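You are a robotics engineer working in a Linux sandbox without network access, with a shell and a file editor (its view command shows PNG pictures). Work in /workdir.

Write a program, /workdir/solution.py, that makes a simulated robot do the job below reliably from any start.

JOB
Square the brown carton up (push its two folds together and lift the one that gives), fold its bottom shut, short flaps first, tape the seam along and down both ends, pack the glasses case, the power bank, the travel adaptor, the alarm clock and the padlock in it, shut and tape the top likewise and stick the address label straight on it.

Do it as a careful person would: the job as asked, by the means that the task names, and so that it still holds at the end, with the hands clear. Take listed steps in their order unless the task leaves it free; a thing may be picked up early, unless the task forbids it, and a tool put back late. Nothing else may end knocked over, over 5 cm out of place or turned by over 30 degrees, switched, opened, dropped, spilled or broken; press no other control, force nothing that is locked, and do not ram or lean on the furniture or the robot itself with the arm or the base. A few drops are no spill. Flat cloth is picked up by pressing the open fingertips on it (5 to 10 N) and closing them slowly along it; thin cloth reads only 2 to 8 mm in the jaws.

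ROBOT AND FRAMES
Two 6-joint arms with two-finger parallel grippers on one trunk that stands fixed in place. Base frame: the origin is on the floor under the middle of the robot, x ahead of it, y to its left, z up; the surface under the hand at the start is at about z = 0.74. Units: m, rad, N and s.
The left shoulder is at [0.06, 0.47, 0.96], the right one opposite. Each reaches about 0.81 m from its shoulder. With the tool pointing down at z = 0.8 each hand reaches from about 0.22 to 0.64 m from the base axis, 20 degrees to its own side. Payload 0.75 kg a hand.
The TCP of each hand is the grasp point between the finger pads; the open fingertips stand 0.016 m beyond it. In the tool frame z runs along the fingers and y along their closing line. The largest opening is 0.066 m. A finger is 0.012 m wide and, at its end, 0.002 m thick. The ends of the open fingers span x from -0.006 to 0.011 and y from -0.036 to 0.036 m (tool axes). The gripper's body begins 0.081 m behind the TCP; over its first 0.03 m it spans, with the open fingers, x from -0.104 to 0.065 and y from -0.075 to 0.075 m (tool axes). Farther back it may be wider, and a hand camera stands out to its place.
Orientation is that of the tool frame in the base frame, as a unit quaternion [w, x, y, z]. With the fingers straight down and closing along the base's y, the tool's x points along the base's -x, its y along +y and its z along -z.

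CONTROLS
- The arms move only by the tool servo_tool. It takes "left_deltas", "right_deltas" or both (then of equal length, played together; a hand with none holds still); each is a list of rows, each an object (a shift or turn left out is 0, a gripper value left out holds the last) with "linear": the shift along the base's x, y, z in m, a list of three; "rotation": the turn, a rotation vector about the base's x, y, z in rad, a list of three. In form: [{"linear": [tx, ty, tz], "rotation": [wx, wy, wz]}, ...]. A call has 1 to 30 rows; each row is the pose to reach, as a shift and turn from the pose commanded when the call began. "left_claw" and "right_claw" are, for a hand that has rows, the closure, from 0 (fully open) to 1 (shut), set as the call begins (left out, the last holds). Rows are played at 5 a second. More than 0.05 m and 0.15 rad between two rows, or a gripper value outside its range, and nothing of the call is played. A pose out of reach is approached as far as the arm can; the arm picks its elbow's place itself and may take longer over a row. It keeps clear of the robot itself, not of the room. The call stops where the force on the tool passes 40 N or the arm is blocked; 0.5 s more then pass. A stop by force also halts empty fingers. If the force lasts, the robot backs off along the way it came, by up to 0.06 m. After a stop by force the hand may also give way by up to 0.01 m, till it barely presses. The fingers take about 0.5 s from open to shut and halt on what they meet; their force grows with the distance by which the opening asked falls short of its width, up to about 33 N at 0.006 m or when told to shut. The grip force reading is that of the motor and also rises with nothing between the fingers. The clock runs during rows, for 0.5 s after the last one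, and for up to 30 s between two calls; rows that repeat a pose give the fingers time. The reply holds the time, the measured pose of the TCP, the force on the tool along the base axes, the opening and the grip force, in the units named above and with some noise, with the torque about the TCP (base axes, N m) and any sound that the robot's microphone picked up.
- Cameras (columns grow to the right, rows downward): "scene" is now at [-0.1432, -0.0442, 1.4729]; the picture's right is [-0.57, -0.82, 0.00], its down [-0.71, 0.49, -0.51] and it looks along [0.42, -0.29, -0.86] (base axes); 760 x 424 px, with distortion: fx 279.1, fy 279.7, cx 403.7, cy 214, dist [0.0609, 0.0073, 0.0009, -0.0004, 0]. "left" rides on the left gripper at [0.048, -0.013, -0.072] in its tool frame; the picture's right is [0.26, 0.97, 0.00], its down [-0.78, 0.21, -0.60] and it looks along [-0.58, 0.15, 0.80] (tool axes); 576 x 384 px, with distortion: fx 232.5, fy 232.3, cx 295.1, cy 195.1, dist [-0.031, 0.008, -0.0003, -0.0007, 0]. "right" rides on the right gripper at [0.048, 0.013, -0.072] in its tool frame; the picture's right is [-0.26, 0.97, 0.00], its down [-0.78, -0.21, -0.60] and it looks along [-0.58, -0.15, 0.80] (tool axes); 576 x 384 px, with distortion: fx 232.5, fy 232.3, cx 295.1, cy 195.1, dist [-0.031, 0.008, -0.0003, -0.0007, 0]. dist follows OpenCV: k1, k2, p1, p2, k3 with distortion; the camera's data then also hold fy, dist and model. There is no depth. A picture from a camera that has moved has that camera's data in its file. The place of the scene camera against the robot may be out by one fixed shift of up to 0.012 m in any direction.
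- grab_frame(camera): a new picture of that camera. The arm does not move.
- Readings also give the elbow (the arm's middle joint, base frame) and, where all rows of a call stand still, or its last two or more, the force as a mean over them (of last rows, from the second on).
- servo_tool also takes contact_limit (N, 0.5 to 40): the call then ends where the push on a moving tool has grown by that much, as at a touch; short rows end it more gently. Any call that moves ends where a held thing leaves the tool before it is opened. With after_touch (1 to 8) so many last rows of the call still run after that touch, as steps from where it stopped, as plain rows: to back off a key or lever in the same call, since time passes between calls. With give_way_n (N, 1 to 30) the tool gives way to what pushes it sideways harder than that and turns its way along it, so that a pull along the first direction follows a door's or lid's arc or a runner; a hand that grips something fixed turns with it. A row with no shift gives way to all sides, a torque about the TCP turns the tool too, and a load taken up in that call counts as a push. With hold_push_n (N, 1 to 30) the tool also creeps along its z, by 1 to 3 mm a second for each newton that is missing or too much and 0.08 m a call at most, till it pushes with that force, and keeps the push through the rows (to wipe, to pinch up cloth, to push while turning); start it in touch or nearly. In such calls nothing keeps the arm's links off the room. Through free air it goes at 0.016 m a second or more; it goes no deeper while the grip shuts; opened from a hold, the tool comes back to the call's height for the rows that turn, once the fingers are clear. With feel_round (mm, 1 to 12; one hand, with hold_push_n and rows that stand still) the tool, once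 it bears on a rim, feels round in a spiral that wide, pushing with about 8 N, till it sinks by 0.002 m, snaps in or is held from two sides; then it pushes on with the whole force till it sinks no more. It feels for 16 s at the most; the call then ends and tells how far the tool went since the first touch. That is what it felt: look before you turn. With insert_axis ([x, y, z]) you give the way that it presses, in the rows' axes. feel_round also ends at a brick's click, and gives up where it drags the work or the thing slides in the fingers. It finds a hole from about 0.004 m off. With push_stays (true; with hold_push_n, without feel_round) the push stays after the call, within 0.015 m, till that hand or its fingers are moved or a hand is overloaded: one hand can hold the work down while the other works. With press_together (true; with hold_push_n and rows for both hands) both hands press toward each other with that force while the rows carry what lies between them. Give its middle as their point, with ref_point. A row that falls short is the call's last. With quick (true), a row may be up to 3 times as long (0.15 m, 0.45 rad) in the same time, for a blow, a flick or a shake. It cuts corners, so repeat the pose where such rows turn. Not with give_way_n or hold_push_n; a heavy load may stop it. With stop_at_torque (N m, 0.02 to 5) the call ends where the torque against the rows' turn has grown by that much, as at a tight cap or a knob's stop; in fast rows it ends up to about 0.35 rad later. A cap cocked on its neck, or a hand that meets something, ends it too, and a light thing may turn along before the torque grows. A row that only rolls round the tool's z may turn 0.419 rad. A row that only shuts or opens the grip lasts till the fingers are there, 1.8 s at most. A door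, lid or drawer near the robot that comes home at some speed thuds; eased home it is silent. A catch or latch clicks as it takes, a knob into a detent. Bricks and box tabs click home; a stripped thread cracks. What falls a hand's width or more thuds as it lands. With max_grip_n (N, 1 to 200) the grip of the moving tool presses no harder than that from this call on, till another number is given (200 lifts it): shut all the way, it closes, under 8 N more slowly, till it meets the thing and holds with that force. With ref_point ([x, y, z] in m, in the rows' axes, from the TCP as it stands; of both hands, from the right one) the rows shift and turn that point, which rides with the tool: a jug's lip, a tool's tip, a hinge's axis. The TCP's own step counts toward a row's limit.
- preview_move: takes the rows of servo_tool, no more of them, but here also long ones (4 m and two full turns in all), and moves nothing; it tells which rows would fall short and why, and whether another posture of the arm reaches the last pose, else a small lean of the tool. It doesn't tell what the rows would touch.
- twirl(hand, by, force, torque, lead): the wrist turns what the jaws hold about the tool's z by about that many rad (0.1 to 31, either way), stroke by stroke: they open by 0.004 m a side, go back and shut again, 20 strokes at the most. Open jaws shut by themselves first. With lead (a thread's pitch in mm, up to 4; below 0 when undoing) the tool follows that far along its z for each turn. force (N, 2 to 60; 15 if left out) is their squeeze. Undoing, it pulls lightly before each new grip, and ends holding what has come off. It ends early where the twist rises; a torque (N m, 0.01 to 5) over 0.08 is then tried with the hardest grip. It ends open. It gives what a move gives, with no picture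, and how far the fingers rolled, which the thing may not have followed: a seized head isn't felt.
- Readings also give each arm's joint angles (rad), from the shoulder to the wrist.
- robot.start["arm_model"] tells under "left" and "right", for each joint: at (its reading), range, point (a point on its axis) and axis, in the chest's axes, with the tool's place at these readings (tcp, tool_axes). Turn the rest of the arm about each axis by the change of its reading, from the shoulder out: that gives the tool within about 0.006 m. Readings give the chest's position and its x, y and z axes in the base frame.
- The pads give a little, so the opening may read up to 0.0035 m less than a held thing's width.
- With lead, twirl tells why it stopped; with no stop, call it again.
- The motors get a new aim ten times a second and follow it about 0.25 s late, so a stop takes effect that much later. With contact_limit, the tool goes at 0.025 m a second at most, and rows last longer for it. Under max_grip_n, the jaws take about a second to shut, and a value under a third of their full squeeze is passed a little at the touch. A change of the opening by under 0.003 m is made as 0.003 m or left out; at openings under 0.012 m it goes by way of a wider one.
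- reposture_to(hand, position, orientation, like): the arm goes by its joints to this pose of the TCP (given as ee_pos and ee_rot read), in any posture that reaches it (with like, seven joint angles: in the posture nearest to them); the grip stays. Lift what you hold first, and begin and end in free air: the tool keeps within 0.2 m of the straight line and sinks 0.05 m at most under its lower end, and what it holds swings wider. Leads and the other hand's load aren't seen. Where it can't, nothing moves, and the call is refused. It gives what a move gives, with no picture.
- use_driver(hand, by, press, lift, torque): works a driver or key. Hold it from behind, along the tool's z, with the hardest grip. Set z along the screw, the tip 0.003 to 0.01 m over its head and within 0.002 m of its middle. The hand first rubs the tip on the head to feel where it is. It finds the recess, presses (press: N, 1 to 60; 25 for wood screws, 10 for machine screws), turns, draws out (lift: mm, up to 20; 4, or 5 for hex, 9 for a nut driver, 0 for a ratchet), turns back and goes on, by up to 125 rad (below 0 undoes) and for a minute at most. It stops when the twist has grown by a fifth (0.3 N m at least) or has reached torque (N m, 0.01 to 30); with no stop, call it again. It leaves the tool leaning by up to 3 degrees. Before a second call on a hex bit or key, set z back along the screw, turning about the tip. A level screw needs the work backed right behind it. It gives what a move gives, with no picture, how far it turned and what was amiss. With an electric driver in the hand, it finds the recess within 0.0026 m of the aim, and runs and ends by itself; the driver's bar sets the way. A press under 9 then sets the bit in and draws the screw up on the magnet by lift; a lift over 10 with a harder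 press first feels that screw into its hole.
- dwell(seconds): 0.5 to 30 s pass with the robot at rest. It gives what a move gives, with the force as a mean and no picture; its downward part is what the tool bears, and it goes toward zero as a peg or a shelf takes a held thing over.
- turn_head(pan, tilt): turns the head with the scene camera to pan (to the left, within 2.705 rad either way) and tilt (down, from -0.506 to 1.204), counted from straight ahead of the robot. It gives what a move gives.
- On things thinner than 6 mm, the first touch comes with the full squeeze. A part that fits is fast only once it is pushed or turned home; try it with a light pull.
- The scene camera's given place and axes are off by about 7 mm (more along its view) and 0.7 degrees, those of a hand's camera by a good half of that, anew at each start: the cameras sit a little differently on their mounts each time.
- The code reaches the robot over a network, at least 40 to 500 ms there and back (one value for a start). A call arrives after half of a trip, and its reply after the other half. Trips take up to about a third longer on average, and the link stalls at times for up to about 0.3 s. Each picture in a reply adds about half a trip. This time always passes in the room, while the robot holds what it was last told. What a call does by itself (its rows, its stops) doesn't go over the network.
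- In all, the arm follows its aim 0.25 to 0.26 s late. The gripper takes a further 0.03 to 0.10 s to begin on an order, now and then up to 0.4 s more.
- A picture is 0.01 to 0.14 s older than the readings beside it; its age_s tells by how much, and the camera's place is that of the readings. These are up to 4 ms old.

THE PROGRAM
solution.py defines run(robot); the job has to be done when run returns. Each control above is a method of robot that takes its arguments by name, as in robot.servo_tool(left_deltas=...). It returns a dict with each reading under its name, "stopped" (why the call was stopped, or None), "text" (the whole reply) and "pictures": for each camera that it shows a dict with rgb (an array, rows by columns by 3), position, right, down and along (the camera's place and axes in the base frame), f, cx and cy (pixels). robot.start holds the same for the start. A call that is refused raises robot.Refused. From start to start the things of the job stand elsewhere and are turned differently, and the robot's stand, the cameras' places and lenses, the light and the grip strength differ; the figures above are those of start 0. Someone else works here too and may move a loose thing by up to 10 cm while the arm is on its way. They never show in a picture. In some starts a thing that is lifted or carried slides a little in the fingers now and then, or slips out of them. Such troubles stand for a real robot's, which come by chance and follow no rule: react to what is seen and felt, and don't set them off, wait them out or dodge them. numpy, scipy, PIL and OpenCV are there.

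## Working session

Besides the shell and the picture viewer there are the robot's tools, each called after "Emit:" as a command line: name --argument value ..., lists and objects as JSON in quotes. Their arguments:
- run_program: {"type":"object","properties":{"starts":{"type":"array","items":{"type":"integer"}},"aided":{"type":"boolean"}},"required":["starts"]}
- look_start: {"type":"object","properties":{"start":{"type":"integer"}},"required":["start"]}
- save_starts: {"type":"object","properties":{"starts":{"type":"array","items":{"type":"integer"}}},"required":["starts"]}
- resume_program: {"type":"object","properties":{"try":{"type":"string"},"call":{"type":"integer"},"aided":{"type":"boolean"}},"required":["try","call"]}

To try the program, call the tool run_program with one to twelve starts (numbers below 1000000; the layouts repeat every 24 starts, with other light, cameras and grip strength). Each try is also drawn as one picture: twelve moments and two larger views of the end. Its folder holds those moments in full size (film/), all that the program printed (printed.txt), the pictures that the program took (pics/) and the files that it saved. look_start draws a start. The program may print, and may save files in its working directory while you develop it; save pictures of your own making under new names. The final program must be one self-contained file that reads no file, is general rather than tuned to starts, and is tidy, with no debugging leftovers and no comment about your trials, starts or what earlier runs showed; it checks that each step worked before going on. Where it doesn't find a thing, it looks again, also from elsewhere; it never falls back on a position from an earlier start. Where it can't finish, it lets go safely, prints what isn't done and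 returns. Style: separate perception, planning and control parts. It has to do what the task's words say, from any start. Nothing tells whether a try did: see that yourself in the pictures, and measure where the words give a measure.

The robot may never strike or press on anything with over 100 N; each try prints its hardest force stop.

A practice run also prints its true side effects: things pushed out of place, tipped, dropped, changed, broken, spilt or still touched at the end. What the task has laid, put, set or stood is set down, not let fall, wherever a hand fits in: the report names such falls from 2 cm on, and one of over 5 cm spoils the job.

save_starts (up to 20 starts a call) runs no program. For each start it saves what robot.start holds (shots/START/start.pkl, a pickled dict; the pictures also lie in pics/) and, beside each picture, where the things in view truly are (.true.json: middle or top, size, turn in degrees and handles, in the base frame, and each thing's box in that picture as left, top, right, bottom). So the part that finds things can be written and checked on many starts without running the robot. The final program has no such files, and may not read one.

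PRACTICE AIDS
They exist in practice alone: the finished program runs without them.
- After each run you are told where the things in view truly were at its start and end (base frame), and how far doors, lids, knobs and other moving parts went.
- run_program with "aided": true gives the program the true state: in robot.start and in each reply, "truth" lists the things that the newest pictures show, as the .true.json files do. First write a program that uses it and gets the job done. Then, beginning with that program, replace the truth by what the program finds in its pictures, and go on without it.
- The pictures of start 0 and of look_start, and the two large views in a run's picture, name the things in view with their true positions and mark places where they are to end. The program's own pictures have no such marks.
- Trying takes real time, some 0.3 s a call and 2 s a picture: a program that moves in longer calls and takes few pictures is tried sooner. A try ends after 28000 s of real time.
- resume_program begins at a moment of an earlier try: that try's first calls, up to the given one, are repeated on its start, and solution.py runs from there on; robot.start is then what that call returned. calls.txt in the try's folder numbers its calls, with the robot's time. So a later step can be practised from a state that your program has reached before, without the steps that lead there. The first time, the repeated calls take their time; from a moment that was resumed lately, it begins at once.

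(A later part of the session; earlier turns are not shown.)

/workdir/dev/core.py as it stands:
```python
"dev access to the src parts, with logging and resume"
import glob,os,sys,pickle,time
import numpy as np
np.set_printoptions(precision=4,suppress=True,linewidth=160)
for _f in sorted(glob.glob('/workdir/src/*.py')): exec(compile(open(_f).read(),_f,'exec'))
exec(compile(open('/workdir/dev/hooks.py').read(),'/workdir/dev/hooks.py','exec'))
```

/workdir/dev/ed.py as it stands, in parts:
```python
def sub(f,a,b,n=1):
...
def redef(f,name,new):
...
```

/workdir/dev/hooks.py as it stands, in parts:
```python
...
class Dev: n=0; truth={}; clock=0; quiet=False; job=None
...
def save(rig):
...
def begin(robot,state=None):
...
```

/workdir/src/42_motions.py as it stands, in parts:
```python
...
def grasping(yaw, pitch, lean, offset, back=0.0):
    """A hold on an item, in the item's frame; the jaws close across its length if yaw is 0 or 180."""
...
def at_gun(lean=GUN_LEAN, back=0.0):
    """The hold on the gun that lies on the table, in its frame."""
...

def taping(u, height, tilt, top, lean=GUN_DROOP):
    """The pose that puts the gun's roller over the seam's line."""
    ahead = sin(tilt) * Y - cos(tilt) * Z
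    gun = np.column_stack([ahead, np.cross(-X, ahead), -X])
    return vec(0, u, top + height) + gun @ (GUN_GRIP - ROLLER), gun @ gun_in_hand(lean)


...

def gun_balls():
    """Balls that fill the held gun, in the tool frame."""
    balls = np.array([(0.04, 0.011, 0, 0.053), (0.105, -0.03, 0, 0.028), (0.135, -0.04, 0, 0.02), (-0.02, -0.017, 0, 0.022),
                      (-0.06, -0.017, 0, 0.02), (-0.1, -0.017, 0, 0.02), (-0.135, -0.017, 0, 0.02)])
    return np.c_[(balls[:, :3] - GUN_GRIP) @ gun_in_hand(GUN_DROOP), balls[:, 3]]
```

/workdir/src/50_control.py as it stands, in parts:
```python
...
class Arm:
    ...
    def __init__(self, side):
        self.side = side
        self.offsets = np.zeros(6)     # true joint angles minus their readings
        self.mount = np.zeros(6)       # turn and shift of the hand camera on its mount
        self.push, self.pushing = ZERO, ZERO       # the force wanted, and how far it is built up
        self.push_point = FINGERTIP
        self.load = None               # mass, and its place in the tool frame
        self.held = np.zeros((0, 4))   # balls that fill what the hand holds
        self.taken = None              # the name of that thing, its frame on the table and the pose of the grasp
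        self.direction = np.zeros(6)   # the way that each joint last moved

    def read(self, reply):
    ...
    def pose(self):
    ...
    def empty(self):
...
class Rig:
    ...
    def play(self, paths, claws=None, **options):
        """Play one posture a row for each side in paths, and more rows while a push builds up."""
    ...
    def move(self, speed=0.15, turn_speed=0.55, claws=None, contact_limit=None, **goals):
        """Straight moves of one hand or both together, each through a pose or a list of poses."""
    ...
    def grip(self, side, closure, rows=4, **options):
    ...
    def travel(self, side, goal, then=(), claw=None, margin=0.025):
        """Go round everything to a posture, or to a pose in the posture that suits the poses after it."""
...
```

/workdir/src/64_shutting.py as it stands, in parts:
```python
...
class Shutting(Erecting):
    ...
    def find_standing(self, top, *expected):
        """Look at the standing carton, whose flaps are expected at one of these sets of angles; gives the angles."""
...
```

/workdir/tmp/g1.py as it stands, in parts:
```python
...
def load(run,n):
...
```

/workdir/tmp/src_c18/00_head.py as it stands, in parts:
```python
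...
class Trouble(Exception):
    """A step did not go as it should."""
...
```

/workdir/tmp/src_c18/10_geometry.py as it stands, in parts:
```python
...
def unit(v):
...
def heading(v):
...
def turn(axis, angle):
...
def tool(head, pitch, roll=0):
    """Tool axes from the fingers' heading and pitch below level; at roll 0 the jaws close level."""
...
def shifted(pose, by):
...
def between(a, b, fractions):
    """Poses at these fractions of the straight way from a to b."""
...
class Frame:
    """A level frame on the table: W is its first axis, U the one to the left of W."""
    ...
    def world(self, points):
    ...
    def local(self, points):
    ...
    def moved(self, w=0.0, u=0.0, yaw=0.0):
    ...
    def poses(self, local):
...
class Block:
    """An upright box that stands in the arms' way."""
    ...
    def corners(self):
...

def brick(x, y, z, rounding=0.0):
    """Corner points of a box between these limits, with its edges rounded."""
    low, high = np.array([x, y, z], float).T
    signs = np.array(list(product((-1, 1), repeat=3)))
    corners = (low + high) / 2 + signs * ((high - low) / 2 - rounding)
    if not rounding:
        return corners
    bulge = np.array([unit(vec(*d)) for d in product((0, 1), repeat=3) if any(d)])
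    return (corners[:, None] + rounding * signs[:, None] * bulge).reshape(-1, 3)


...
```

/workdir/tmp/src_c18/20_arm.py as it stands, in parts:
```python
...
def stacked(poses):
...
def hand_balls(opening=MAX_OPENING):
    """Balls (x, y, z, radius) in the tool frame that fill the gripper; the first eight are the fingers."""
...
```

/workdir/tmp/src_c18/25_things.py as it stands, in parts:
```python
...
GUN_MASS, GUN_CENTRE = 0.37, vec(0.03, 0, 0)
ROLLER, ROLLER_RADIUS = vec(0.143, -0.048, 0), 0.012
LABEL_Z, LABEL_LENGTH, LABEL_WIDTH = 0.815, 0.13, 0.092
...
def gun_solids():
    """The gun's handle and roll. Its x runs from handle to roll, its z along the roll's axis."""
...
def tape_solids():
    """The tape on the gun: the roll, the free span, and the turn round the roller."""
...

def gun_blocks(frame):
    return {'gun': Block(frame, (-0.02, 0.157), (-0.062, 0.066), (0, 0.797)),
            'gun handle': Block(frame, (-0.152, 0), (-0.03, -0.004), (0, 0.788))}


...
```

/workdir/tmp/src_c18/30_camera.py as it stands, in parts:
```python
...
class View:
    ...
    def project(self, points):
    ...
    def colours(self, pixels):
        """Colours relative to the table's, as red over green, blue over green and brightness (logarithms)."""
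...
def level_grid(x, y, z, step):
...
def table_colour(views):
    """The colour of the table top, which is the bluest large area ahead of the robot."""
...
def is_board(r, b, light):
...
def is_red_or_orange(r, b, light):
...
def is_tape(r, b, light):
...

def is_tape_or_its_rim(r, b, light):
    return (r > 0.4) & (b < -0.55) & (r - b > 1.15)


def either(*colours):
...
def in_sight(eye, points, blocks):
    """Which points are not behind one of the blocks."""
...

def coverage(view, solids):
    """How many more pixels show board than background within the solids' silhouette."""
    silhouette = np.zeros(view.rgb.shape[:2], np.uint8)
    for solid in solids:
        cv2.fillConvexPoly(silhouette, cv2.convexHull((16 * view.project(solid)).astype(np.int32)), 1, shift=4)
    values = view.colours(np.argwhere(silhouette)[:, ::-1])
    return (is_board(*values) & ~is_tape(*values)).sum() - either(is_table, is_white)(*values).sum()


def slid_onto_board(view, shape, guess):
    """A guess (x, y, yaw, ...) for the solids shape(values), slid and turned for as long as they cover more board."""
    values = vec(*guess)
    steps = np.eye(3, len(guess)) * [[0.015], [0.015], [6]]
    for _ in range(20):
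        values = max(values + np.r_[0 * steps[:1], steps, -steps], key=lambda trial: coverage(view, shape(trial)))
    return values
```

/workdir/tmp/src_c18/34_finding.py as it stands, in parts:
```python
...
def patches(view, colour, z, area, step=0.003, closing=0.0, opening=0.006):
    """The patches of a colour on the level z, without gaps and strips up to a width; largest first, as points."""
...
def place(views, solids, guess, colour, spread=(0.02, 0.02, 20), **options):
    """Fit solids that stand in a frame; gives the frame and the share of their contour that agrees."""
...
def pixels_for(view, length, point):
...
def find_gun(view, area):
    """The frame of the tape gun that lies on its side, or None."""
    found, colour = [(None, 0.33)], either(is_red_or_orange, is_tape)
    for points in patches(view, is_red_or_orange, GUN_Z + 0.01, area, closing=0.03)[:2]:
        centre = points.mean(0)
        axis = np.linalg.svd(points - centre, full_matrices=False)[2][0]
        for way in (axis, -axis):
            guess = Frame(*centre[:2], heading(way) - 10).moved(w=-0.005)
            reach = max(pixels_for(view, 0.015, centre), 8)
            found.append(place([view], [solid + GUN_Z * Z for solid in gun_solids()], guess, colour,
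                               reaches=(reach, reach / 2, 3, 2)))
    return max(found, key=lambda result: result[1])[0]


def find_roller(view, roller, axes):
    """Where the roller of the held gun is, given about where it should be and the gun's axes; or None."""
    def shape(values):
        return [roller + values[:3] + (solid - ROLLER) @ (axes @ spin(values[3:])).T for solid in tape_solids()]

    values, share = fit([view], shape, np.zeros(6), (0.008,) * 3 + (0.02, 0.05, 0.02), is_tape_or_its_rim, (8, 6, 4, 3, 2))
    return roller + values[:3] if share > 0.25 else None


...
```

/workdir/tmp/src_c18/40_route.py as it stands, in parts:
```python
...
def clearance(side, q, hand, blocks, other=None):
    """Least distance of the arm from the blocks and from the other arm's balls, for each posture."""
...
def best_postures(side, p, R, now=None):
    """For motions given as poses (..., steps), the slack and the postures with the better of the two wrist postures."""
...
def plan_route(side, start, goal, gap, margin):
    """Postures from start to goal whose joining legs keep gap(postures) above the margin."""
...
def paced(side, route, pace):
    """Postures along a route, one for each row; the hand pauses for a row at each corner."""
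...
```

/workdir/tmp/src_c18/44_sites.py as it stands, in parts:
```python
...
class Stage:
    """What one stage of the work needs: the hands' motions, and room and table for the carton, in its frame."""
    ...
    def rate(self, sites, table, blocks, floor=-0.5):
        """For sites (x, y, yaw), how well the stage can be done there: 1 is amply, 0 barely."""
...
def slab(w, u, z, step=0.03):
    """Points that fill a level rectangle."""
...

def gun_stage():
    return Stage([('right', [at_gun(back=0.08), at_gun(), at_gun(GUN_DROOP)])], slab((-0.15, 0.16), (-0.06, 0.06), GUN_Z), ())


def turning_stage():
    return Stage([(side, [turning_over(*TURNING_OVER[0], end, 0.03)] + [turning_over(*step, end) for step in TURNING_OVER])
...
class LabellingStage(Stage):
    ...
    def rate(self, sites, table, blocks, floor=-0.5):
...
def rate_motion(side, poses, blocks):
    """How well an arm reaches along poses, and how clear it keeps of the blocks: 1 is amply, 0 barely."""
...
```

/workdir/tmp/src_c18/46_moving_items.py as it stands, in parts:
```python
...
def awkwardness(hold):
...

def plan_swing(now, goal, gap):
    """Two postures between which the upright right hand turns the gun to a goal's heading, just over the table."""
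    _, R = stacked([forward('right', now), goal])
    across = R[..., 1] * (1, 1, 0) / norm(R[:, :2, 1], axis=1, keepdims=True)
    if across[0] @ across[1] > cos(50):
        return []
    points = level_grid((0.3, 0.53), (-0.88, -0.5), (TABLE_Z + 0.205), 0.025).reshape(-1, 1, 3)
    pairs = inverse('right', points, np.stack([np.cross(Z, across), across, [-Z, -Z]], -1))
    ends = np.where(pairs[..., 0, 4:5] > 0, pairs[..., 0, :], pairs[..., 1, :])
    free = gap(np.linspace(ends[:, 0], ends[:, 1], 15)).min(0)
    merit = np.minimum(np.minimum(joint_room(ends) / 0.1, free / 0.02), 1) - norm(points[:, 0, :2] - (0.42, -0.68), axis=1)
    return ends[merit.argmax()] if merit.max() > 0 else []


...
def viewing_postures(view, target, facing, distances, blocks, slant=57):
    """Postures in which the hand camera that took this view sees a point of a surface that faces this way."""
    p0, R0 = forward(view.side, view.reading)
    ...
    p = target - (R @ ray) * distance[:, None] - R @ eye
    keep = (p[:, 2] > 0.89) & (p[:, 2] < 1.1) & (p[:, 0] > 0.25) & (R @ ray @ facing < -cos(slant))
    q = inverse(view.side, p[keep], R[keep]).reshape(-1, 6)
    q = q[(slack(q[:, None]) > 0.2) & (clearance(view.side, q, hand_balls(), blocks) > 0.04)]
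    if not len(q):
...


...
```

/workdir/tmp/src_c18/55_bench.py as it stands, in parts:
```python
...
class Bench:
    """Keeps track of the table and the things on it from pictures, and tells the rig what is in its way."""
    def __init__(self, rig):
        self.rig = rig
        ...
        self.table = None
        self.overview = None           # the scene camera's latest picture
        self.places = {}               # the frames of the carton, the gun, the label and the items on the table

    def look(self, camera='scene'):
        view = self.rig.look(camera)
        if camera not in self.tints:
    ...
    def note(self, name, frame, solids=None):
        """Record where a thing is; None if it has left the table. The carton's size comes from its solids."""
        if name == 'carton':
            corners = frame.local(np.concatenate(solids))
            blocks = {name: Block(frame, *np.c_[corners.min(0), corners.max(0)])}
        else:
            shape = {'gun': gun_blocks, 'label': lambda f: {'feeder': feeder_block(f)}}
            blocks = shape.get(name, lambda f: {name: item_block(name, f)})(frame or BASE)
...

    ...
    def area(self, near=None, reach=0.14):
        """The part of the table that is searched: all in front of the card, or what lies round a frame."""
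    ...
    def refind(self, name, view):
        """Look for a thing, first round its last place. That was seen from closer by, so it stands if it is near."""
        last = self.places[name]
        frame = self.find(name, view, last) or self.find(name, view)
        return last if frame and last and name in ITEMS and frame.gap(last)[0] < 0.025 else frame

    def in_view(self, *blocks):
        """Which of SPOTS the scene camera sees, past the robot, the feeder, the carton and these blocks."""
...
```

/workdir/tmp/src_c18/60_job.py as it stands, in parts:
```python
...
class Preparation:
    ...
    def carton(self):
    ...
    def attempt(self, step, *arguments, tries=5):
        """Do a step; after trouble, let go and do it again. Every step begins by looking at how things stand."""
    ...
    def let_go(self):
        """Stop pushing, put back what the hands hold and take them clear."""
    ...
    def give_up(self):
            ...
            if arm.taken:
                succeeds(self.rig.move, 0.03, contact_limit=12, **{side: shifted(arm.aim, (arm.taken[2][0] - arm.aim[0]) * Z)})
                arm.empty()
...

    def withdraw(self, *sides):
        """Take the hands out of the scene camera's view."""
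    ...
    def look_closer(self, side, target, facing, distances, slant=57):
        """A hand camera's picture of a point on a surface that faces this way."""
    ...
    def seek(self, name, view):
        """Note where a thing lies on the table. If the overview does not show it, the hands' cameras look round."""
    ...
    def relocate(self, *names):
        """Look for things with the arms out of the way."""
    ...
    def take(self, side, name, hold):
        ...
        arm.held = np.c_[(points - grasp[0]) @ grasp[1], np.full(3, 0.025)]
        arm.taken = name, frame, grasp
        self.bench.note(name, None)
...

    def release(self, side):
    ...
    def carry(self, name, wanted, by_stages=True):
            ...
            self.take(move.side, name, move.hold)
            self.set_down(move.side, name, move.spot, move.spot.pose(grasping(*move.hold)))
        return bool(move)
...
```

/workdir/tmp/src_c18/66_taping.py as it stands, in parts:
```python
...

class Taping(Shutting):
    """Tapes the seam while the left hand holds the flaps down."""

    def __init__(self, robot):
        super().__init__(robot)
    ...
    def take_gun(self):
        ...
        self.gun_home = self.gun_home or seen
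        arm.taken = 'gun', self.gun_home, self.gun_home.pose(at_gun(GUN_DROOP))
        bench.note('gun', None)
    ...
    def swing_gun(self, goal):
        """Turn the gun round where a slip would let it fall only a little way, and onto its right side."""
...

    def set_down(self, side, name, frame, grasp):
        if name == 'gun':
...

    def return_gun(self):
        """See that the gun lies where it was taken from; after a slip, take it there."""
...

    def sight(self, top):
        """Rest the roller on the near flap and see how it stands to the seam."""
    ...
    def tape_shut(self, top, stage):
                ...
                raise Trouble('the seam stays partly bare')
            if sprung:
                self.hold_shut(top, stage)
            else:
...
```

```bash
cd /workdir; python3 - <<'P'
import sys; sys.path.insert(0,'dev')
from ed import *
sub('25','''ROLLER, ROLLER_RADIUS =''','''HANDLE_Y = -0.017
# the ways that the gun can rest on the table: its axes in a frame whose W runs from handle to roll, and its origin's height
GUN_RESTS = {'side': (np.eye(3), GUN_Z), 'wrong side': (turn(X, 180), GUN_Z),
             'edge': (turn(Y, -6) @ turn(X, 90), 0.786), 'back': (turn(Y, -21) @ turn(X, -90), 0.788)}
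ROLLER, ROLLER_RADIUS =''')
redef('25','gun_blocks','''
def resting_gun(rest, solids):
    axes, z = GUN_RESTS[rest]
    return [solid @ axes.T + z * Z for solid in solids]


def gun_blocks(frame, rest='side'):
    parts = resting_gun(rest, [brick((-0.02, 0.157), (-0.062, 0.066), (-0.029, 0.028)),
                               brick((-0.152, 0), (-0.03, -0.004), (-0.019, 0.019))])
    return {name: block_round(frame, part) for name, part in zip(('gun', 'gun handle'), parts)}
''')
sub('10','''def brick(''','''def block_round(frame, points):
    """The least block round some points that are given in its frame."""
    return Block(frame, *np.c_[points.min(0), points.max(0)])


def brick(''')
sub('55','''            corners = frame.local(np.concatenate(solids))
            blocks = {name: Block(frame, *np.c_[corners.min(0), corners.max(0)])}
''','''            blocks = {name: block_round(frame, frame.local(np.concatenate(solids)))}
''')
sub('55',"{'gun': gun_blocks, 'label'","{'gun': partial(gun_blocks, rest=self.gun_rest), 'label'")
sub('55',"""the items on the table

""","""the items on the table
        self.gun_rest = 'side'

""")
sub('55','''        last = self.places[name]
''','''        last = self.places[name]
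        if name == 'gun':
            frame, self.gun_rest = find_fallen_gun(view, self.area())
            return frame
''')
redef('30','coverage','''
def coverage(view, solids, colour=is_bare_board):
    """How many more pixels show a colour than background within the solids' silhouette."""
    silhouette = np.zeros(view.rgb.shape[:2], np.uint8)
    for solid in solids:
        cv2.fillConvexPoly(silhouette, cv2.convexHull((16 * view.project(solid)).astype(np.int32)), 1, shift=4)
    values = view.colours(np.argwhere(silhouette)[:, ::-1])
    return colour(*values).sum() - either(is_table, is_white)(*values).sum()
''')
redef('30','slid_onto_board','''
def slid_over(view, shape, guess, colour=is_bare_board):
    """A guess (x, y, yaw, ...) for the solids shape(values), slid and turned for as long as they cover more of a colour."""
    values = vec(*guess)
    steps = np.eye(3, len(guess)) * [[0.015], [0.015], [6]]
    for _ in range(20):
        values, last = max(values + np.r_[0 * steps[:1], steps, -steps], key=lambda trial: coverage(view, shape(trial), colour)), values
        if (values == last).all():
            break
    return values
''')
sub('55','slid_onto_board','slid_over')
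sub('30','''def is_tape_or_its_rim(''','''def is_bare_board(r, b, light):
    return is_board(r, b, light) & ~is_tape(r, b, light)


def is_gun(r, b, light):
    return is_red_or_orange(r, b, light) | is_tape(r, b, light)


def is_tape_or_its_rim(''')
sub('34','''    found, colour = [(None, 0.33)], either(is_red_or_orange, is_tape)
''','''    found = [(None, 0.33)]
''')
sub('34','''[solid + GUN_Z * Z for solid in gun_solids()], guess, colour,
                               reaches''','''resting_gun('side', gun_solids()), guess, is_gun, reaches''')
sub('34','''def find_roller(''','''def find_fallen_gun(view, area):
    """The tape gun's frame, or None, and the way that it rests."""
    found = [(0, None, 'side')]
    for points, rest in product(patches(view, is_red_or_orange, GUN_Z + 0.01, area, closing=0.03)[:2], GUN_RESTS):
        def shape(values):
            return [Frame(*values).world(solid) for solid in resting_gun(rest, gun_solids() + tape_solids()[1:])]

        def score(values):
            return coverage(view, shape(values), is_gun)

        centre = points.mean(0)
        guess = max((Frame(*centre[:2], yaw).moved(w=-0.02).numbers for yaw in range(0, 360, 20)), key=score)
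        reach = max(pixels_for(view, 0.012, centre), 6)
        frame, share = place([view], resting_gun(rest, gun_solids()), Frame(*slid_over(view, shape, guess, is_gun)), is_gun,
                             reaches=(reach, reach / 2, 3, 2))
        found.append((score(frame.numbers) / pixels_for(view, 0.1, centre) ** 2 + share - 0.7, frame, rest))
    return max(found, key=lambda result: result[0])[1:]


def find_roller(''')
sub('42','''def taping(u,''','''def on_handle(rest, x, yaw, pitch, lean, back=0.0):
    """A hold on the handle of the gun that rests this way, at x along it."""
    return shifted(grasping(yaw, pitch, lean, 0, back), GUN_RESTS[rest][0] @ (x, HANDLE_Y, 0) * (1, 1, 0) + 0.005 * Z)


def hanging_length(x):
    return ROLLER[0] + ROLLER_RADIUS - x


def laying_gun(x, across):
    """The way that lays the gun on its side when it hangs from x on its handle, with the jaws' line `across` in its axes.

    The head comes down first and the handle turns between the pads. If that leaves it on edge, it is rolled over.
    """
    length, R = hanging_length(x), tool(0, 55, 180 * (across[1] < across[2]))
    way = [(vec(x + (length + 0.02) * (1 - cos(angle)), HANDLE_Y, 0.764 + length * sin(angle)), R)
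           for angle in (85, 70, 55, 38, 20, 0)]
    return way + [(way[-1][0] + 0.015 * Z, turn(X, -50) @ R)] * int(abs(across[2]) > abs(across[1]))


def from_above(pose):
    return [shifted(pose, 0.05 * Z), pose]


def taping(u,''')
sub('42','''def gun_balls():''','''def hanging_balls(x):
    """Balls that fill the gun as it hangs along the fingers from x on its handle, in the tool frame."""
    return np.array([(0, 0, along - x, radius) for along, radius in ((-0.06, 0.025), (0.04, 0.08), (0.11, 0.05))])


def gun_balls():''')
sub('46','''def plan_swing(''','''def plan_pickup(frame, rest, blocks):
    """Where along its handle the fallen gun is taken, and the right hand's way there and up until the gun hangs."""
    def hold_option(x, *hold):
        way = frame.poses(on_handle(rest, x, *hold, back) for back in (0.07, 0.035, 0))
        return min(1, *rate_motion('right', way, blocks + [gun_blocks(frame, rest)['gun']])) - awkwardness((*hold, 0)) / 2, x, way

    def with_lift(rating, x, way):
        (start, _), share = way[-1], np.linspace(0, 1, 11)[1:, None]
        ends = level_grid((0.26, 0.58), (-0.9, -0.05), TABLE_Z + hanging_length(x) + 0.04, 0.04).reshape(-1, 1, 1, 3)
        bends = 0.09 * np.array([ZERO, X, -X, Y, -Y])[:, None]
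        p = (start + share * (ends - start) + 4 * share * (1 - share) * bends).reshape(-1, len(share), 3)
        _, R = stacked(between(way[-1], (start, tool(heading(way[-1][1][:, 1]) - 90, 90)), share[:, 0]))
        before = stacked(way)
        room, paths = best_postures('right', np.concatenate([np.tile(before[0], (len(p), 1, 1)), p], 1), np.r_[before[1], R])
        dragged = np.min([block.distance(p * (1, 1, 0) + GUN_Z * Z) for block in blocks], 0)
        merit = (np.minimum(np.minimum(room / 0.15, clearance('right', paths, hand_balls(), blocks).min(1) / 0.015), 1)
                 + np.minimum(dragged, 0.09)[:, 1:].mean(1) / 0.03 + np.minimum(dragged[:, -1] - 0.09, 0) / 0.03
                 - norm(np.diff(p, axis=1), axis=-1).sum(1))
        return rating + merit.max(), x, way + list(zip(p[merit.argmax()], R))

    options = [hold_option(*hold) for hold in product((-0.125, -0.09), (0, 180), (90, 70, 50, 110, 130), (0, -14, 14, -28, 28))]
    options = sorted((option for option in options if option[0] > -1), key=lambda option: -option[0])[:8]
    if not options:
        raise Trouble('the tape gun lies out of reach')
    return max((with_lift(*option) for option in options), key=lambda option: option[0])[1:]


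def plan_gun_spot(way, home, table, blocks):
    """A frame, near the gun's own, in which it can be laid down by this way and then be taken as usual."""
    stage = gun_stage() + Stage([('right', way)], np.zeros((0, 3)), ())
    spots = np.array([home.numbers, *product(np.arange(0.36, 0.68, 0.02), np.arange(-0.9, -0.35, 0.03), range(-60, 61, 15))])
    merit = np.minimum(stage.rate(spots, table, blocks, -9), 1) - norm((spots - home.numbers) * (1, 1, 0.002), axis=1)
    return Frame(*spots[merit.argmax()])


def plan_swing(''')
redef('44','gun_stage','''
def gun_stage():
    body = slab((-0.15, 0.16), (-0.06, 0.06), GUN_Z)
    return Stage([('right', [at_gun(back=0.08), at_gun(), at_gun(GUN_DROOP)])], body, body[:, :2])
''')
sub('46','''    keep = (p[:, 2] > 0.89) & (p[:, 2] < 1.1) & (p[:, 0] > 0.25) & (R @ ray @ facing < -cos(slant))
''','''    keep = (p[:, 2] > 0.89) & (p[:, 2] < 1.1) & (p[:, 0] > 0.25) & (R @ ray @ facing < -cos(slant))
    keep &= in_sight(target, p + R @ eye, [block for block in blocks if block.distance(target) > 0.03])
''')
sub('50',"its frame on the table and the pose of the grasp","and a frame on the table and a way of poses to put it there")
sub('60',"(arm.taken[2][0] - arm.aim[0]) * Z","(arm.taken[2][-1][0] - arm.aim[0]) * Z")
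sub('60',"arm.taken = name, frame, grasp","arm.taken = name, frame, from_above(grasp)")
redef('60','set_down','''
    def set_down(self, side, name, frame, way):
        """Put what a hand holds on the table."""
        self.rig.travel(side, way[0], way[1:], margin=0.01)
        self.rig.move(0.06, **{side: way[1:]})
        self.release(side)
        self.bench.note(name, frame)
        self.rig.move(0.1, **{side: shifted(way[-1], 0.06 * unit(Z - way[-1][1][:, 2]))})
''')
sub('60',"move.spot.pose(grasping(*move.hold)))","from_above(move.spot.pose(grasping(*move.hold))))")
s=open('src/66_taping.py').read()
i=s.index("    def __init__"); k=s.index("    def sight")
open('src/66_taping.py','w').write((s[:i]+s[k:]).replace('Taping(Shutting)','Taping(GunHandling)'))
open('src/65_gun.py','w').write('''# ======================================================================== the job: handling the tape gun

class GunHandling(Shutting):
    """Takes the tape gun and puts it back, also after it has slipped out of the fingers."""

'''+s[i:k].rstrip()+'\n')
sub('65',"self.gun_home.pose(at_gun(GUN_DROOP))","from_above(self.gun_home.pose(at_gun(GUN_DROOP)))")
redef('65','set_down','''
    def set_down(self, side, name, frame, way):
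        if name == 'gun':
            self.swing_gun(way[0])
        super().set_down(side, name, frame, way)
''')
redef('65','return_gun','''
    def pick_up_gun(self):
        """Lift the fallen gun by its handle, in a grip so light that it turns and hangs, and lay it down the right way."""
        rig, bench, arm = self.rig, self.bench, self.rig.right
        frame, rest, blocks = bench.places['gun'], bench.gun_rest, bench.blocks('gun', 'gun handle')
        x, (above, _, grasp, *lift) = plan_pickup(frame, rest, blocks)
        way = laying_gun(x, grasp[1][:, 1] @ frame.R @ GUN_RESTS[rest][0])
        spot = plan_gun_spot(way, self.gun_home, bench.table, blocks)
        rig.travel('right', above, [grasp, *lift], claw=0, margin=0.015)
        rig.move(0.05, right=grasp)
        rig.grip('right', 1, 7, max_grip_n=12)
        if not 0.014 < arm.opening < 0.045:
            raise Trouble('the fingers missed the tape gun')
        arm.taken, arm.load = ('gun', frame, from_above(grasp)), (GUN_MASS, ZERO)
        bench.note('gun', None)
        rig.move(0.06, right=lift)
        rig.grip('right', 1, max_grip_n=200)
        arm.taken, arm.held, bench.gun_rest = ('gun', spot, spot.poses(way)), hanging_balls(x), 'side'
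        self.set_down('right', *arm.taken)

    def gun_is_home(self):
        distance, angle = self.bench.places['gun'].gap(self.gun_home)
        return self.bench.gun_rest == 'side' and distance < 0.03 and angle < 18

    def return_gun(self):
        """See that the gun lies where it was taken from; after a slip, take it there."""
        bench = self.bench
        for _ in range(5):
            if self.gun_home is None:
                return
            self.relocate('gun')
            if not self.gun_is_home():
                self.seek('gun', self.look_closer('right', bench.places['gun'].at(-0.02, 0, GUN_Z), Z, (0.28, 0.4), 45))
            way = bench.places['gun'].poses([at_gun(back=0.08), at_gun(), shifted(at_gun(), 0.06 * Z)])
            if self.gun_is_home():
                self.gun_home = None
            elif bench.gun_rest == 'side' and min(rate_motion('right', way, bench.blocks('gun', 'gun handle'))) > 0.3:
                self.take_gun()
                self.set_down('right', *self.rig.right.taken)
            else:
                self.pick_up_gun()
        raise Trouble('the tape gun does not get back to its place')
''')
sub('66','''            if sprung:
                self.hold_shut''','''            self.return_gun()
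            if sprung:
                self.hold_shut''')
P
cat >> dev/hooks.py <<'P'
Bench.gun_rest='side'
def gun_truth(t):
    c,h=vec(*t['centre']),vec(*t['handles'][0]); d=c-h; tilt=t.get('tilt',0)
    rest='side' if tilt<30 else 'wrong side' if tilt>150 else 'edge' if d[2]>0.024 else 'back'
    m=GUN_RESTS[rest][0]@vec(0.0939,0.0179,0)
    return Frame(*c[:2],heading(d)-heading(m)),rest
_rf=Bench.refind
def _refind(s,name,view):
    r=_rf(s,name,view)
    t=Dev.truth.get('red tape gun')
    if name=='gun' and t: 
        f,rest=gun_truth(t); print('GUN',Dev.n,view.side,r,s.gun_rest,'| T',f,rest,t['centre'][2],t['handles'][0][2],t.get('tilt'),'' if t['n']==Dev.n else 'old')
    return r
Bench.refind=_refind
def drops(robot,state,count=6,seed=0,top=HIGH_TOP,watch=None):
    "let the gun go at random points of its way, and recover"
    import traceback
    j=begin(robot,state); j.__class__=Labelling; Dev.job=j; rig=j.rig; rng=np.random.default_rng(seed)
    try:
        for k in range(count):
            j.attempt(j.return_gun); j.withdraw(); j.find_standing(top,SHUT,FOLDED); j.take_gun()
            above=j.carton.moved(w=-0.04).pose(taping(rng.choice((-0.1,-0.1,-0.05)),rng.choice((0.05,0.1)),rng.uniform(0,15),top))
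            legs=list(plan_swing(rig.right.posture,above,rig.gap('right')))
            last=best_postures('right',*stacked([above]),legs[-1] if legs else rig.right.posture)[1][0]
            n=rng.choice((1,2,2,2)) if legs else 0
            for q in legs[:n]: rig.travel('right',q,margin=0.015)
            path=paced('right',plan_route('right',rig.right.posture,(legs+[last])[n],rig.gap('right'),0.015),0.6); m=rng.integers(2,len(path)-1)
            print('STEP',k,'drop',Dev.n,'t=0',n,m,len(path)); rig.play({'right':path[:m-1]})
            try: rig.play({'right':path[m-1:m+3]},{'right':0})
            except Trouble: pass
            rig.right.empty(); save(rig); j.let_go(); Dev.watch=watch
            j.attempt(j.return_gun); Dev.watch=None
        print('DONE',Dev.n); save(rig)
    except Exception: print('FAILED',Dev.n,''.join(traceback.format_exc().splitlines(True)[-12:]))
P
cat > tmp/f1.py <<'P'
import sys; sys.path.insert(0,'/workdir/tmp')
from g1 import *
for run,n in (('115_start1',360),('115_start1',364),('118_start18',321),('112_start16',374),('111_start14',578)):
    v,arms,T=load(run,n); v.table_colour=table_colour([v]); t0=time.time()
    print(run,n,v.side,find_fallen_gun(v,vec(0.2,0.78,-1,0.4)),gun_truth(T['red tape gun']),round(time.time()-t0,1))
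P
python3 tmp/f1.py; grep STEP runs/120_start0/log.txt | cut -c1-50 | sed -n 8,16p; grep -n "STEP 1[234]" runs/120_start27/log.txt
```

```text
STEP 7 tape the bottom 277 t=688 cpu=82
STEP 8 check the tape gun 387 t=920 cpu=86
STEP 9 turn the carton over 390 t=922 cpu=86
STEP 10 pack the items 435 t=1005 cpu=87
STEP 11 fold the top 562 t=1223 cpu=97
STEP 12 tape the top 636 t=1389 cpu=100
STEP 13 stick the label on 757 t=1633 cpu=104
STEP 14 put the tape gun back 854 t=1810 cpu=106
841:STEP 12 tape the top 743 t=1456 cpu=88
1029:STEP 13 stick the label on 863 t=1691 cpu=91Traceback (most recent call last):
  File "/workdir/tmp/f1.py", line 5, in <module>
    print(run,n,v.side,find_fallen_gun(v,vec(0.2,0.78,-1,0.4)),gun_truth(T['red tape gun']),round(time.time()-t0,1))
                                                                         ~^^^^^^^^^^^^^^^^
KeyError: 'red tape gun'
```

```bash
cd /workdir; sed -i "s/gun_truth(T\['red tape gun'\])/'red tape gun' in T and gun_truth(T['red tape gun'])/" tmp/f1.py; python3 tmp/f1.py; python3 dev/mv.py 115 2 300,100,600,300 1:360 1:361;  dev/build dev 'state=(120,863,"start27"),first=13'
```

```text
115_start1 360 None ((0.6698, -0.5918, 291.4), 'edge') False 0.9
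115_start1 364 right ((0.6840, -0.6198, 292.7), 'edge') ((0.6930, -0.6170, -67.1), 'edge') 1.2
118_start18 321 right ((0.5114, -0.6150, -14.8), 'edge') ((0.5290, -0.5990, -14.4), 'side') 0.6
112_start16 374 right ((0.6451, 0.0247, 233.1), 'edge') ((0.6750, -0.6260, -5.4), 'side') 1.2
111_start14 578 None ((0.5438, -0.5985, -8.7), 'side') ((0.5420, -0.6010, -9.0), 'side') 0.9
```

Emit:
resume_program --try "120_start27" --call 863 --aided true

```text
start 27: the program ran to its end; ended at 2067 s after 194 calls; force stops 0; side effects: none; picture: runs/121_start27/film.png
truly, at the start (base frame, m): glasses case middle [0.442, -0.014, 0.757], turned 3.0 degrees; brown carton inside top [0.403, -0.376, 0.841], turned -90.0 degrees; power bank middle [0.384, 0.083, 0.751], turned -179.0 degrees; travel adaptor middle [0.417, -0.104, 0.759], turned 49.0 degrees; alarm clock middle [0.505, -0.119, 0.752], turned -79.0 degrees; padlock middle [0.603, 0.049, 0.749], turned -107.0 degrees; address label middle [0.624, -0.125, 0.815], turned -98.0 degrees; folded teal t-shirt middle [0.519, 0.655, 0.771], turned -89.0 degrees; folded teal t-shirt middle [0.511, 0.646, 0.75], turned -91.0 degrees; brown carton left wall middle [0.445, -0.349, 0.749], turned to 2.0 degrees (shut 90.0, open 0.0); brown carton left bottom flap middle [0.351, -0.349, 0.749], turned to 0.0 degrees (shut 90.0, open 0.0); brown carton front bottom flap middle [0.347, -0.376, 0.742], turned to 0.0 degrees (shut 90.0, open 0.0); brown carton left top flap middle [0.539, -0.349, 0.749], turned to 0.0 degrees (shut 90.0, open 0.0); brown carton front top flap middle [0.542, -0.377, 0.742], turned to 0.0 degrees (shut 90.0, open 0.0); brown carton back wall middle [0.445, -0.571,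 0.752], turned to 178.0 degrees (shut 90.0, open 0.0); brown carton back bottom flap middle [0.347, -0.571, 0.752], turned to 0.0 degrees (shut 90.0, open 0.0)
truly, at the end (base frame, m): address label middle [0.624, -0.125, 0.815], turned -98.0 degrees; brown carton back wall middle [0.307, -0.327, 0.79], turned to 89.8 degrees (shut 90.0, open 0.0); brown carton back top flap middle [0.347, -0.297, 0.838], turned to 90.0 degrees (shut 90.0, open 0.0)
truly, parts that move: brown carton left wall turns from 90 (shut) to 0 (open) degrees: 2 at the start, 2 to 135 on the way, 90.2 at the end; brown carton left bottom flap turns from 90 (shut) to 0 (open) degrees: 0 at the start, 0 to 107.4 on the way, 89.8 at the end; brown carton front bottom flap turns from 90 (shut) to 0 (open) degrees: 0 at the start, -0.6 to 90.3 on the way, 90 at the end; brown carton left top flap turns from 90 (shut) to 0 (open) degrees: 0 at the start, 0 to 105.6 on the way, 89.8 at the end; brown carton front top flap turns from 90 (shut) to 0 (open) degrees: 0 at the start, -4 to 90.2 on the way, 90 at the end; brown carton back wall turns from 90 (shut) to 0 (open) degrees: 178 at the start, 45 to 178 on the way, 89.8 at the end; brown carton back bottom flap turns from 90 (shut) to 0 (open) degrees: 0 at the start, 0 to 90.3 on the way, 90 at the end; brown carton back top flap turns from 90 (shut) to 0 (open) degrees: 0 at the start, -2 to 90.3 on the way, 90 at the end
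```

```bash
cd /workdir; dev/ev 121 200; grep FIT runs/121_start27/log.txt | cut -c1-150; tail -5 runs/121_start27/log.txt | cut -c1-200
```

```text
== 121_start27
<13:863> stick_label: an arm fell short WHERE 893 FellShort stick_label:53 bring:27 shift:101 squeeze:109  stick_label: there is no room for the left hand @928 stick_label:53 bring:27 shift:101 squeeze:108 travel:219 stick_label: an arm fell short WHERE 967 FellShort stick_label:53 bring:27 shift:101 squeeze:109  WHERE 1007 FellShort stick_label:53 bring:27 shift:101 squeeze:109  WHERE 1047 FellShort stick_label:53 bring:27 shift:101 squeeze:109  FAILED 1057 
FIT 866 (0.3987, -0.2647, 22.8) [89.5 86.2 90.  88.2 90.3] | T  
FIT 870 (0.3987, -0.2646, 22.9) [89.5 86.7 90.  88.2 90.3] | T  
FIT 888 (0.3925, -0.2652, 37.3) [89.6 88.  90.  88.3 90.2] | T [0.466, -0.209, 0.79] yaw 37.0 tilt 90 back=89.8 backT=90.1
FIT 906 (0.3925, -0.2652, 37.2) [89.6 87.8 90.  88.4 90.2] | T [0.466, -0.209, 0.79] yaw 37.0 tilt 90 back=89.8 backT=90.1
FIT 910 (0.3926, -0.2652, 37.2) [89.6 87.8 90.  88.4 90.2] | T [0.466, -0.209, 0.79] yaw 37.0 tilt 90 back=89.8 backT=90.1
FIT 928 (0.3924, -0.2645, 37.4) [89.5 87.8 90.  88.6 90.2] | T [0.465, -0.209, 0.79] yaw 37.0 tilt 90 back=89.8 backT=90.1
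FIT 940 (0.3924, -0.2646, 37.4) [89.6 88.  90.  88.5 90.3] | T [0.465, -0.209, 0.79] yaw 37.0 tilt 90 back=89.8 backT=90.1
FIT 944 (0.3924, -0.2645, 37.4) [89.5 87.5 90.  88.6 90.2] | T [0.465, -0.209, 0.79] yaw 37.0 tilt 90 back=89.8 backT=90.1
FIT 962 (0.3926, -0.2645, 37.2) [89.6 87.6 90.  88.6 90.3] | T [0.466, -0.209, 0.79] yaw 37.0 tilt 90 back=89.8 backT=90.1
FIT 980 (0.3926, -0.2644, 37.2) [89.5 87.4 90.  88.7 90.3] | T  back=89.8 backT=90.1
FIT 984 (0.3926, -0.2644, 37.2) [89.6 87.5 90.  88.7 90.2] | T  back=89.8 backT=90.1
FIT 1002 (0.3930, -0.2645, 37.2) [89.5 87.7 90.  88.7 90.2] | T  back=89.8 backT=90.1
FIT 1020 (0.3930, -0.2645, 37.2) [89.4 87.6 90.  88.7 90.2] | T  back=89.8 backT=90.1
FIT 1024 (0.3930, -0.2645, 37.2) [89.5 87.5 90.  88.6 90.2] | T  back=89.8 backT=90.1
FIT 1042 (0.3931, -0.2640, 37.1) [89.5 87.6 90.  88.7 90.2] | T  back=89.8 backT=90
    ~~~~~~~~~^^^^^^^
  File "/workdir/src/60_job.py", line 33, in attempt
    raise Failure(f'{step.__name__} does not succeed')
core.Failure: stick_label does not succeed
```

```bash
cd /workdir; sed -n 1,95p runs/121_start27/log.txt | cut -c1-135; python3 - <<'P'
import sys; sys.path.insert(0,'/workdir/dev')
from core import *
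j=pickle.load(open('runs/120_start27/st/863.pk','rb'))[0]
print({k:v[1] for k,v in j.plan.items()}, j.bench.table, j.bench.places['label'])
P
```

```text
STEP 13 stick the label on 863 t=0 cpu=0
[864 t=1692] l p=[0.178 0.614 1.089] e=[ 2 -2 -1] re=[0 0 0] f=[1 1 1] op=0.066
[865 t=1693] r p=[ 0.176 -0.618  1.089] e=[ 0 -2 -1] re=[0 0 0] f=[ 3 -2  3] op=0.0658
FIT 866 (0.3987, -0.2647, 22.8) [89.5 86.2 90.  88.2 90.3] | T  
[868 t=1694] l p=[0.178 0.614 1.089] e=[ 2 -2 -1] re=[0 0 0] f=[1 0 1] op=0.066
[869 t=1695] r p=[ 0.175 -0.617  1.088] e=[ 0 -2 -1] re=[0 0 0] f=[ 3 -4  4] op=0.0658
FIT 870 (0.3987, -0.2646, 22.9) [89.5 86.7 90.  88.2 90.3] | T  
[871 t=1702] l p=[0.601 0.144 1.011] e=[269 244 188] re=[-27  -4  71] f=[-9  4  2] op=0.066
[872 t=1706] l p=[ 0.328 -0.102  0.824] e=[-4 -1  0] re=[0 0 0] f=[-8 10  4] op=0.066
[873 t=1709] r p=[ 0.465 -0.428  0.827] e=[0 1 4] re=[0 0 0] f=[-8  0  4] op=0.0658
[874 t=1710] l p=[ 0.344 -0.13   0.824] e=[-1  2  0] re=[0 0 0] f=[-10  16   3] op=0.066
[874 t=1710] r p=[ 0.453 -0.401  0.823] e=[ 1 -5  0] re=[0 0 0] f=[11 -4 -6] op=0.0658
[875 t=1712] l p=[ 0.345 -0.132  0.823] e=[0 1 0] re=[0 0 0] f=[-14  24   5] op=0.066
[875 t=1712] r p=[ 0.453 -0.403  0.824] e=[ 1 -6  1] re=[ 0  0 -1] f=[ 10 -11  -4] op=0.0658
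[876 t=1712] l p=[ 0.345 -0.132  0.823] e=[0 1 0] re=[0 0 0] f=[-13  23   4] op=0.066
[876 t=1712] r p=[ 0.453 -0.403  0.824] e=[ 1 -7  1] re=[ 0  0 -1] f=[ 10 -11  -6] op=0.0658
[877 t=1713] l p=[ 0.349 -0.13   0.824] e=[ 2 -1  1] re=[ 0 -1 -1] f=[ 7 -8 -9] op=0.066
[877 t=1713] r p=[ 0.465 -0.398  0.825] e=[  1 -10   1] re=[ 0  0 -2] f=[-5 -8  3] op=0.0658
[878 t=1714] l p=[ 0.349 -0.127  0.824] e=[ 1 -2  1] re=[ 0 -1 -1] f=[ 7 -8 -9] op=0.066
[878 t=1714] r p=[ 0.478 -0.389  0.824] e=[  1 -10   0] re=[ 0  0 -1] f=[-4 -7  3] op=0.0658
[879 t=1715] l p=[ 0.35  -0.123  0.824] e=[ 1 -2  1] re=[ 0 -1 -1] f=[ 6 -9 -8] op=0.066
[879 t=1715] r p=[ 0.49  -0.379  0.825] e=[  0 -11   2] re=[ 0  0 -2] f=[-4 -9  3] op=0.0658
[880 t=1716] l p=[ 0.351 -0.12   0.825] e=[ 0 -3  1] re=[ 0 -1 -1] f=[ 5 -9 -8] op=0.066
[880 t=1716] r p=[ 0.502 -0.37   0.824] e=[  1 -11   1] re=[ 0  1 -2] f=[-4 -8  3] op=0.0658
[881 t=1717] l p=[ 0.352 -0.117  0.824] e=[-1 -3  1] re=[ 0 -1 -1] f=[ 5 -9 -8] op=0.066
[881 t=1717] r p=[ 0.515 -0.359  0.825] e=[  1 -11   2] re=[ 0  0 -1] f=[-5 -8  2] op=0.0658
[882 t=1718] l p=[ 0.354 -0.114  0.824] e=[ 0 -3  1] re=[ 0 -1 -1] f=[ 4 -9 -8] op=0.066
[882 t=1718] r p=[ 0.527 -0.349  0.826] e=[  1 -11   2] re=[ 0  0 -2] f=[-6 -8  2] op=0.0658
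[883 t=1720] l p=[ 0.353 -0.113  0.824] e=[-2 -2  0] re=[0 0 0] f=[  6 -12  -9] op=0.066
[883 t=1720] r p=[ 0.528 -0.347  0.825] e=[ 3 -8  2] re=[ 0  0 -1] f=[-12  -1   3] op=0.0658
[884 t=1721] l p=[ 0.334 -0.084  0.824] e=[1 0 1] re=[0 0 0] f=[  8 -10  -8] op=0.066
[884 t=1721] r p=[ 0.547 -0.367  0.825] e=[-1 -1  2] re=[0 0 0] f=[-14   0   3] op=0.0658
[885 t=1728] l p=[0.474 0.613 1.16 ] e=[299  -3  71] re=[ 71  24 -67] f=[8 1 0] op=0.066
[886 t=1731] l p=[0.176 0.617 1.091] e=[0 2 2] re=[0 0 0] f=[3 2 4] op=0.066
[887 t=1735] r p=[ 0.179 -0.616  1.093] e=[ 3 -1  3] re=[0 0 0] f=[ 2 -2  5] op=0.0658
FIT 888 (0.3925, -0.2652, 37.3) [89.6 88.  90.  88.3 90.2] | T [0.466, -0.209, 0.79] yaw 37.0 tilt 90 back=89.8 backT=90.1
[889 t=1742] l p=[0.516 0.146 0.96 ] e=[232 272 137] re=[-28  13  68] f=[-6  7  1] op=0.066
[890 t=1745] l p=[ 0.292 -0.122  0.835] e=[ 9  4 11] re=[0 0 1] f=[-2 12  5] op=0.066
   >> 890 left hand out of reach, approached as far as the arm can: row 11 (row 11: the arm would meet the robot's body; short by 0.008
[891 t=1746] l p=[ 0.292 -0.124  0.835] e=[-1 -2  0] re=[ 0  0 -1] f=[-2 12  6] op=0.066
[892 t=1749] r p=[ 0.497 -0.406  0.824] e=[-1  2  1] re=[0 0 1] f=[-11   2   3] op=0.0658
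[893 t=1750] l p=[ 0.291 -0.125  0.834] e=[-14  28  11] re=[ 0 -1  0] f=[-2 14  7] op=0.066
[893 t=1750] r p=[ 0.494 -0.401  0.822] e=[ 17 -21  -1] re=[0 0 0] f=[14 -2 -7] op=0.0658
   >> 893 left hand out of reach, approached as far as the arm can: row 1 (row 1: the arm would meet the robot's body; short by 0.007 m
stick_label: an arm fell short
WHERE 893 FellShort attempt:27 stick_label:53 bring:27 shift:101 squeeze:109 move:175 play:155
[894 t=1751] l p=[ 0.291 -0.126  0.834] e=[0 0 1] re=[0 0 0] f=[-2 13  7] op=0.066
[894 t=1751] r p=[ 0.494 -0.401  0.822] e=[0 0 0] re=[0 0 0] f=[15 -2 -6] op=0.0658
[895 t=1752] l p=[ 0.291 -0.126  0.834] e=[0 0 1] re=[0 0 0] f=[-2 13  7] op=0.066
[896 t=1754] l p=[ 0.262 -0.111  0.889] e=[ -6  -3 -12] re=[0 1 0] f=[  2 -15  -6] op=0.066
[897 t=1755] r p=[ 0.494 -0.401  0.823] e=[0 0 1] re=[0 0 0] f=[12 -2 -6] op=0.0658
[898 t=1757] r p=[ 0.503 -0.428  0.896] e=[-2  0  6] re=[ 0 -1  0] f=[ 7 -1 -5] op=0.0658
[899 t=1763] l p=[0.346 0.592 1.079] e=[171 -24 -10] re=[ 23  16 -70] f=[7 3 3] op=0.066
[900 t=1766] l p=[0.17  0.616 1.078] e=[ -6   0 -11] re=[1 0 0] f=[3 2 3] op=0.066
[901 t=1767] l p=[0.174 0.615 1.085] e=[-2 -1 -4] re=[0 0 0] f=[-3 -2 -7] op=0.066
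[902 t=1770] r p=[ 0.175 -0.618  1.095] e=[-1 -2  6] re=[0 0 1] f=[ 3 -3  6] op=0.0658
[903 t=1771] r p=[ 0.175 -0.616  1.09 ] e=[-1  0  1] re=[0 0 0] f=[ 1 -4  6] op=0.0658
[904 t=1771] l p=[0.174 0.614 1.086] e=[-2 -1 -3] re=[0 0 0] f=[-2 -1 -5] op=0.066
[905 t=1772] r p=[ 0.175 -0.616  1.09 ] e=[ 0 -1  0] re=[0 0 0] f=[ 1 -2  5] op=0.0658
FIT 906 (0.3925, -0.2652, 37.2) [89.6 87.8 90.  88.4 90.2] | T [0.466, -0.209, 0.79] yaw 37.0 tilt 90 back=89.8 backT=90.1
[908 t=1773] l p=[0.174 0.614 1.086] e=[-1 -1 -3] re=[0 0 0] f=[-2 -1 -4] op=0.066
[909 t=1774] r p=[ 0.175 -0.616  1.089] e=[ 0 -1  0] re=[0 0 0] f=[ 2 -3  5] op=0.0658
FIT 910 (0.3926, -0.2652, 37.2) [89.6 87.8 90.  88.4 90.2] | T [0.466, -0.209, 0.79] yaw 37.0 tilt 90 back=89.8 backT=90.1
[911 t=1781] l p=[0.579 0.157 1.09 ] e=[256 252 266] re=[-43 -11  58] f=[-8  4  0] op=0.066
[912 t=1785] l p=[ 0.321 -0.096  0.825] e=[-2  0  1] re=[0 0 0] f=[-6  7  4] op=0.066
[913 t=1789] r p=[ 0.533 -0.379  0.826] e=[-1  1  3] re=[0 0 0] f=[-13   1   2] op=0.0658
[914 t=1790] l p=[ 0.341 -0.122  0.822] e=[-3  1 -1] re=[0 0 0] f=[-10  15   3] op=0.066
[914 t=1790] r p=[ 0.514 -0.357  0.824] e=[ 1 -5  0] re=[0 0 0] f=[17 -2 -6] op=0.0658
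[915 t=1792] l p=[ 0.34  -0.127  0.825] e=[-4 -4  1] re=[0 0 0] f=[-11  16   3] op=0.066
[915 t=1792] r p=[ 0.514 -0.361  0.825] e=[ 2 -8  2] re=[ 0  0 -1] f=[ 8 -8 -5] op=0.0658
[916 t=1793] l p=[ 0.34  -0.127  0.825] e=[-4 -4  1] re=[0 0 0] f=[-13  18   4] op=0.066
[916 t=1793] r p=[ 0.514 -0.361  0.826] e=[ 2 -8  2] re=[ 0  0 -1] f=[ 9 -8 -4] op=0.0658
[917 t=1794] l p=[ 0.349 -0.121  0.822] e=[-3 -4 -2] re=[0 0 0] f=[  3 -10  -8] op=0.066
[917 t=1794] r p=[ 0.522 -0.356  0.826] e=[  1 -10   2] re=[ 0  0 -1] f=[-6 -8  2] op=0.0658
[918 t=1794] l p=[ 0.358 -0.113  0.824] e=[-1 -3  0] re=[0 0 0] f=[ 5 -8 -8] op=0.066
[918 t=1794] r p=[ 0.53  -0.349  0.825] e=[  1 -10   2] re=[ 0  0 -1] f=[-6 -8  2] op=0.0658
[919 t=1796] l p=[ 0.366 -0.108  0.826] e=[-1 -4  2] re=[ 0 -1 -1] f=[  5 -10  -7] op=0.066
[919 t=1796] r p=[ 0.538 -0.342  0.826] e=[  1 -10   3] re=[ 1 -1  0] f=[-7 -9  3] op=0.0659
[920 t=1796] l p=[ 0.375 -0.1    0.828] e=[ 0 -3  4] re=[ 0 -1 -1] f=[  6 -10  -9] op=0.066
[920 t=1796] r p=[ 0.546 -0.335  0.824] e=[  1 -10   1] re=[ 1 -1  0] f=[-8 -9  2] op=0.0659
[921 t=1797] l p=[ 0.382 -0.094  0.825] e=[-1 -3  2] re=[ 0 -1 -1] f=[ 5 -8 -7] op=0.066
[921 t=1797] r p=[ 0.554 -0.327  0.826] e=[ 1 -9  3] re=[ 1 -1  0] f=[-9 -8  2] op=0.0659
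[922 t=1798] l p=[ 0.389 -0.086  0.825] e=[ 0 -2  1] re=[ 0 -1 -1] f=[ 1 -5 -7] op=0.066
[922 t=1798] r p=[ 0.562 -0.32   0.825] e=[ 1 -9  2] re=[ 1 -1  0] f=[-11  -8   2] op=0.0659
[923 t=1800] l p=[ 0.388 -0.084  0.823] e=[-2  0  0] re=[0 0 0] f=[  7 -10  -7] op=0.066
[923 t=1800] r p=[ 0.564 -0.318  0.826] e=[ 3 -7  2] re=[0 0 0] f=[-11  -3   4] op=0.0658
[924 t=1802] l p=[ 0.37  -0.056  0.823] e=[ 2  1 -1] re=[0 0 0] f=[  8  -8 -10] op=0.066
[924 t=1802] r p=[ 0.583 -0.339  0.827] e=[ 1 -1  3] re=[0 0 0] f=[-20   0   3] op=0.0658
[925 t=1808] l p=[0.459 0.633 1.104] e=[284  17  15] re=[ 55  27 -70] f=[8 1 1] op=0.066
[926 t=1812] l p=[0.178 0.616 1.09 ] e=[2 1 1] re=[0 0 0] f=[3 3 4] op=0.066
[927 t=1816] r p=[ 0.178 -0.616  1.09 ] e=[ 2 -1  1] re=[0 0 0] f=[ 2 -1  5] op=0.0658
FIT 928 (0.3924, -0.2645, 37.4) [89.5 87.8 90.  88.6 90.2] | T [0.465, -0.209, 0.79] yaw 37.0 tilt 90 back=89.8 backT=90.1
stick_label: there is no room for the left hand
WHERE 928 Trouble attempt:27 stick_label:53 bring:27 shift:101 squeeze:108 travel:219
[929 t=1817] l p=[0.177 0.616 1.089] e=[2 0 0] re=[0 0 0] f=[1 2 4] op=0.066
{'tape bottom': (0.4200, -0.2550, 30.0), 'shut bottom': (0.4300, -0.1800, 10.0), 'stand up': (0.4200, -0.1800, 10.0), 'square': (0.4000, -0.2400, 6.0), 'turn over': (0.4300, -0.2550, 14.0), 'pack': (0.4200, -0.2700, 10.0), 'tape top': (0.3900, -0.2700, 22.0), 'shut top': (0.4300, -0.1950, 10.0), 'label': (0.4400, -0.2250, 38.0)} [ 0.3086  1.1575 -1.0904  0.2669  0.1203] (0.6297, -0.1197, -8.7)
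```

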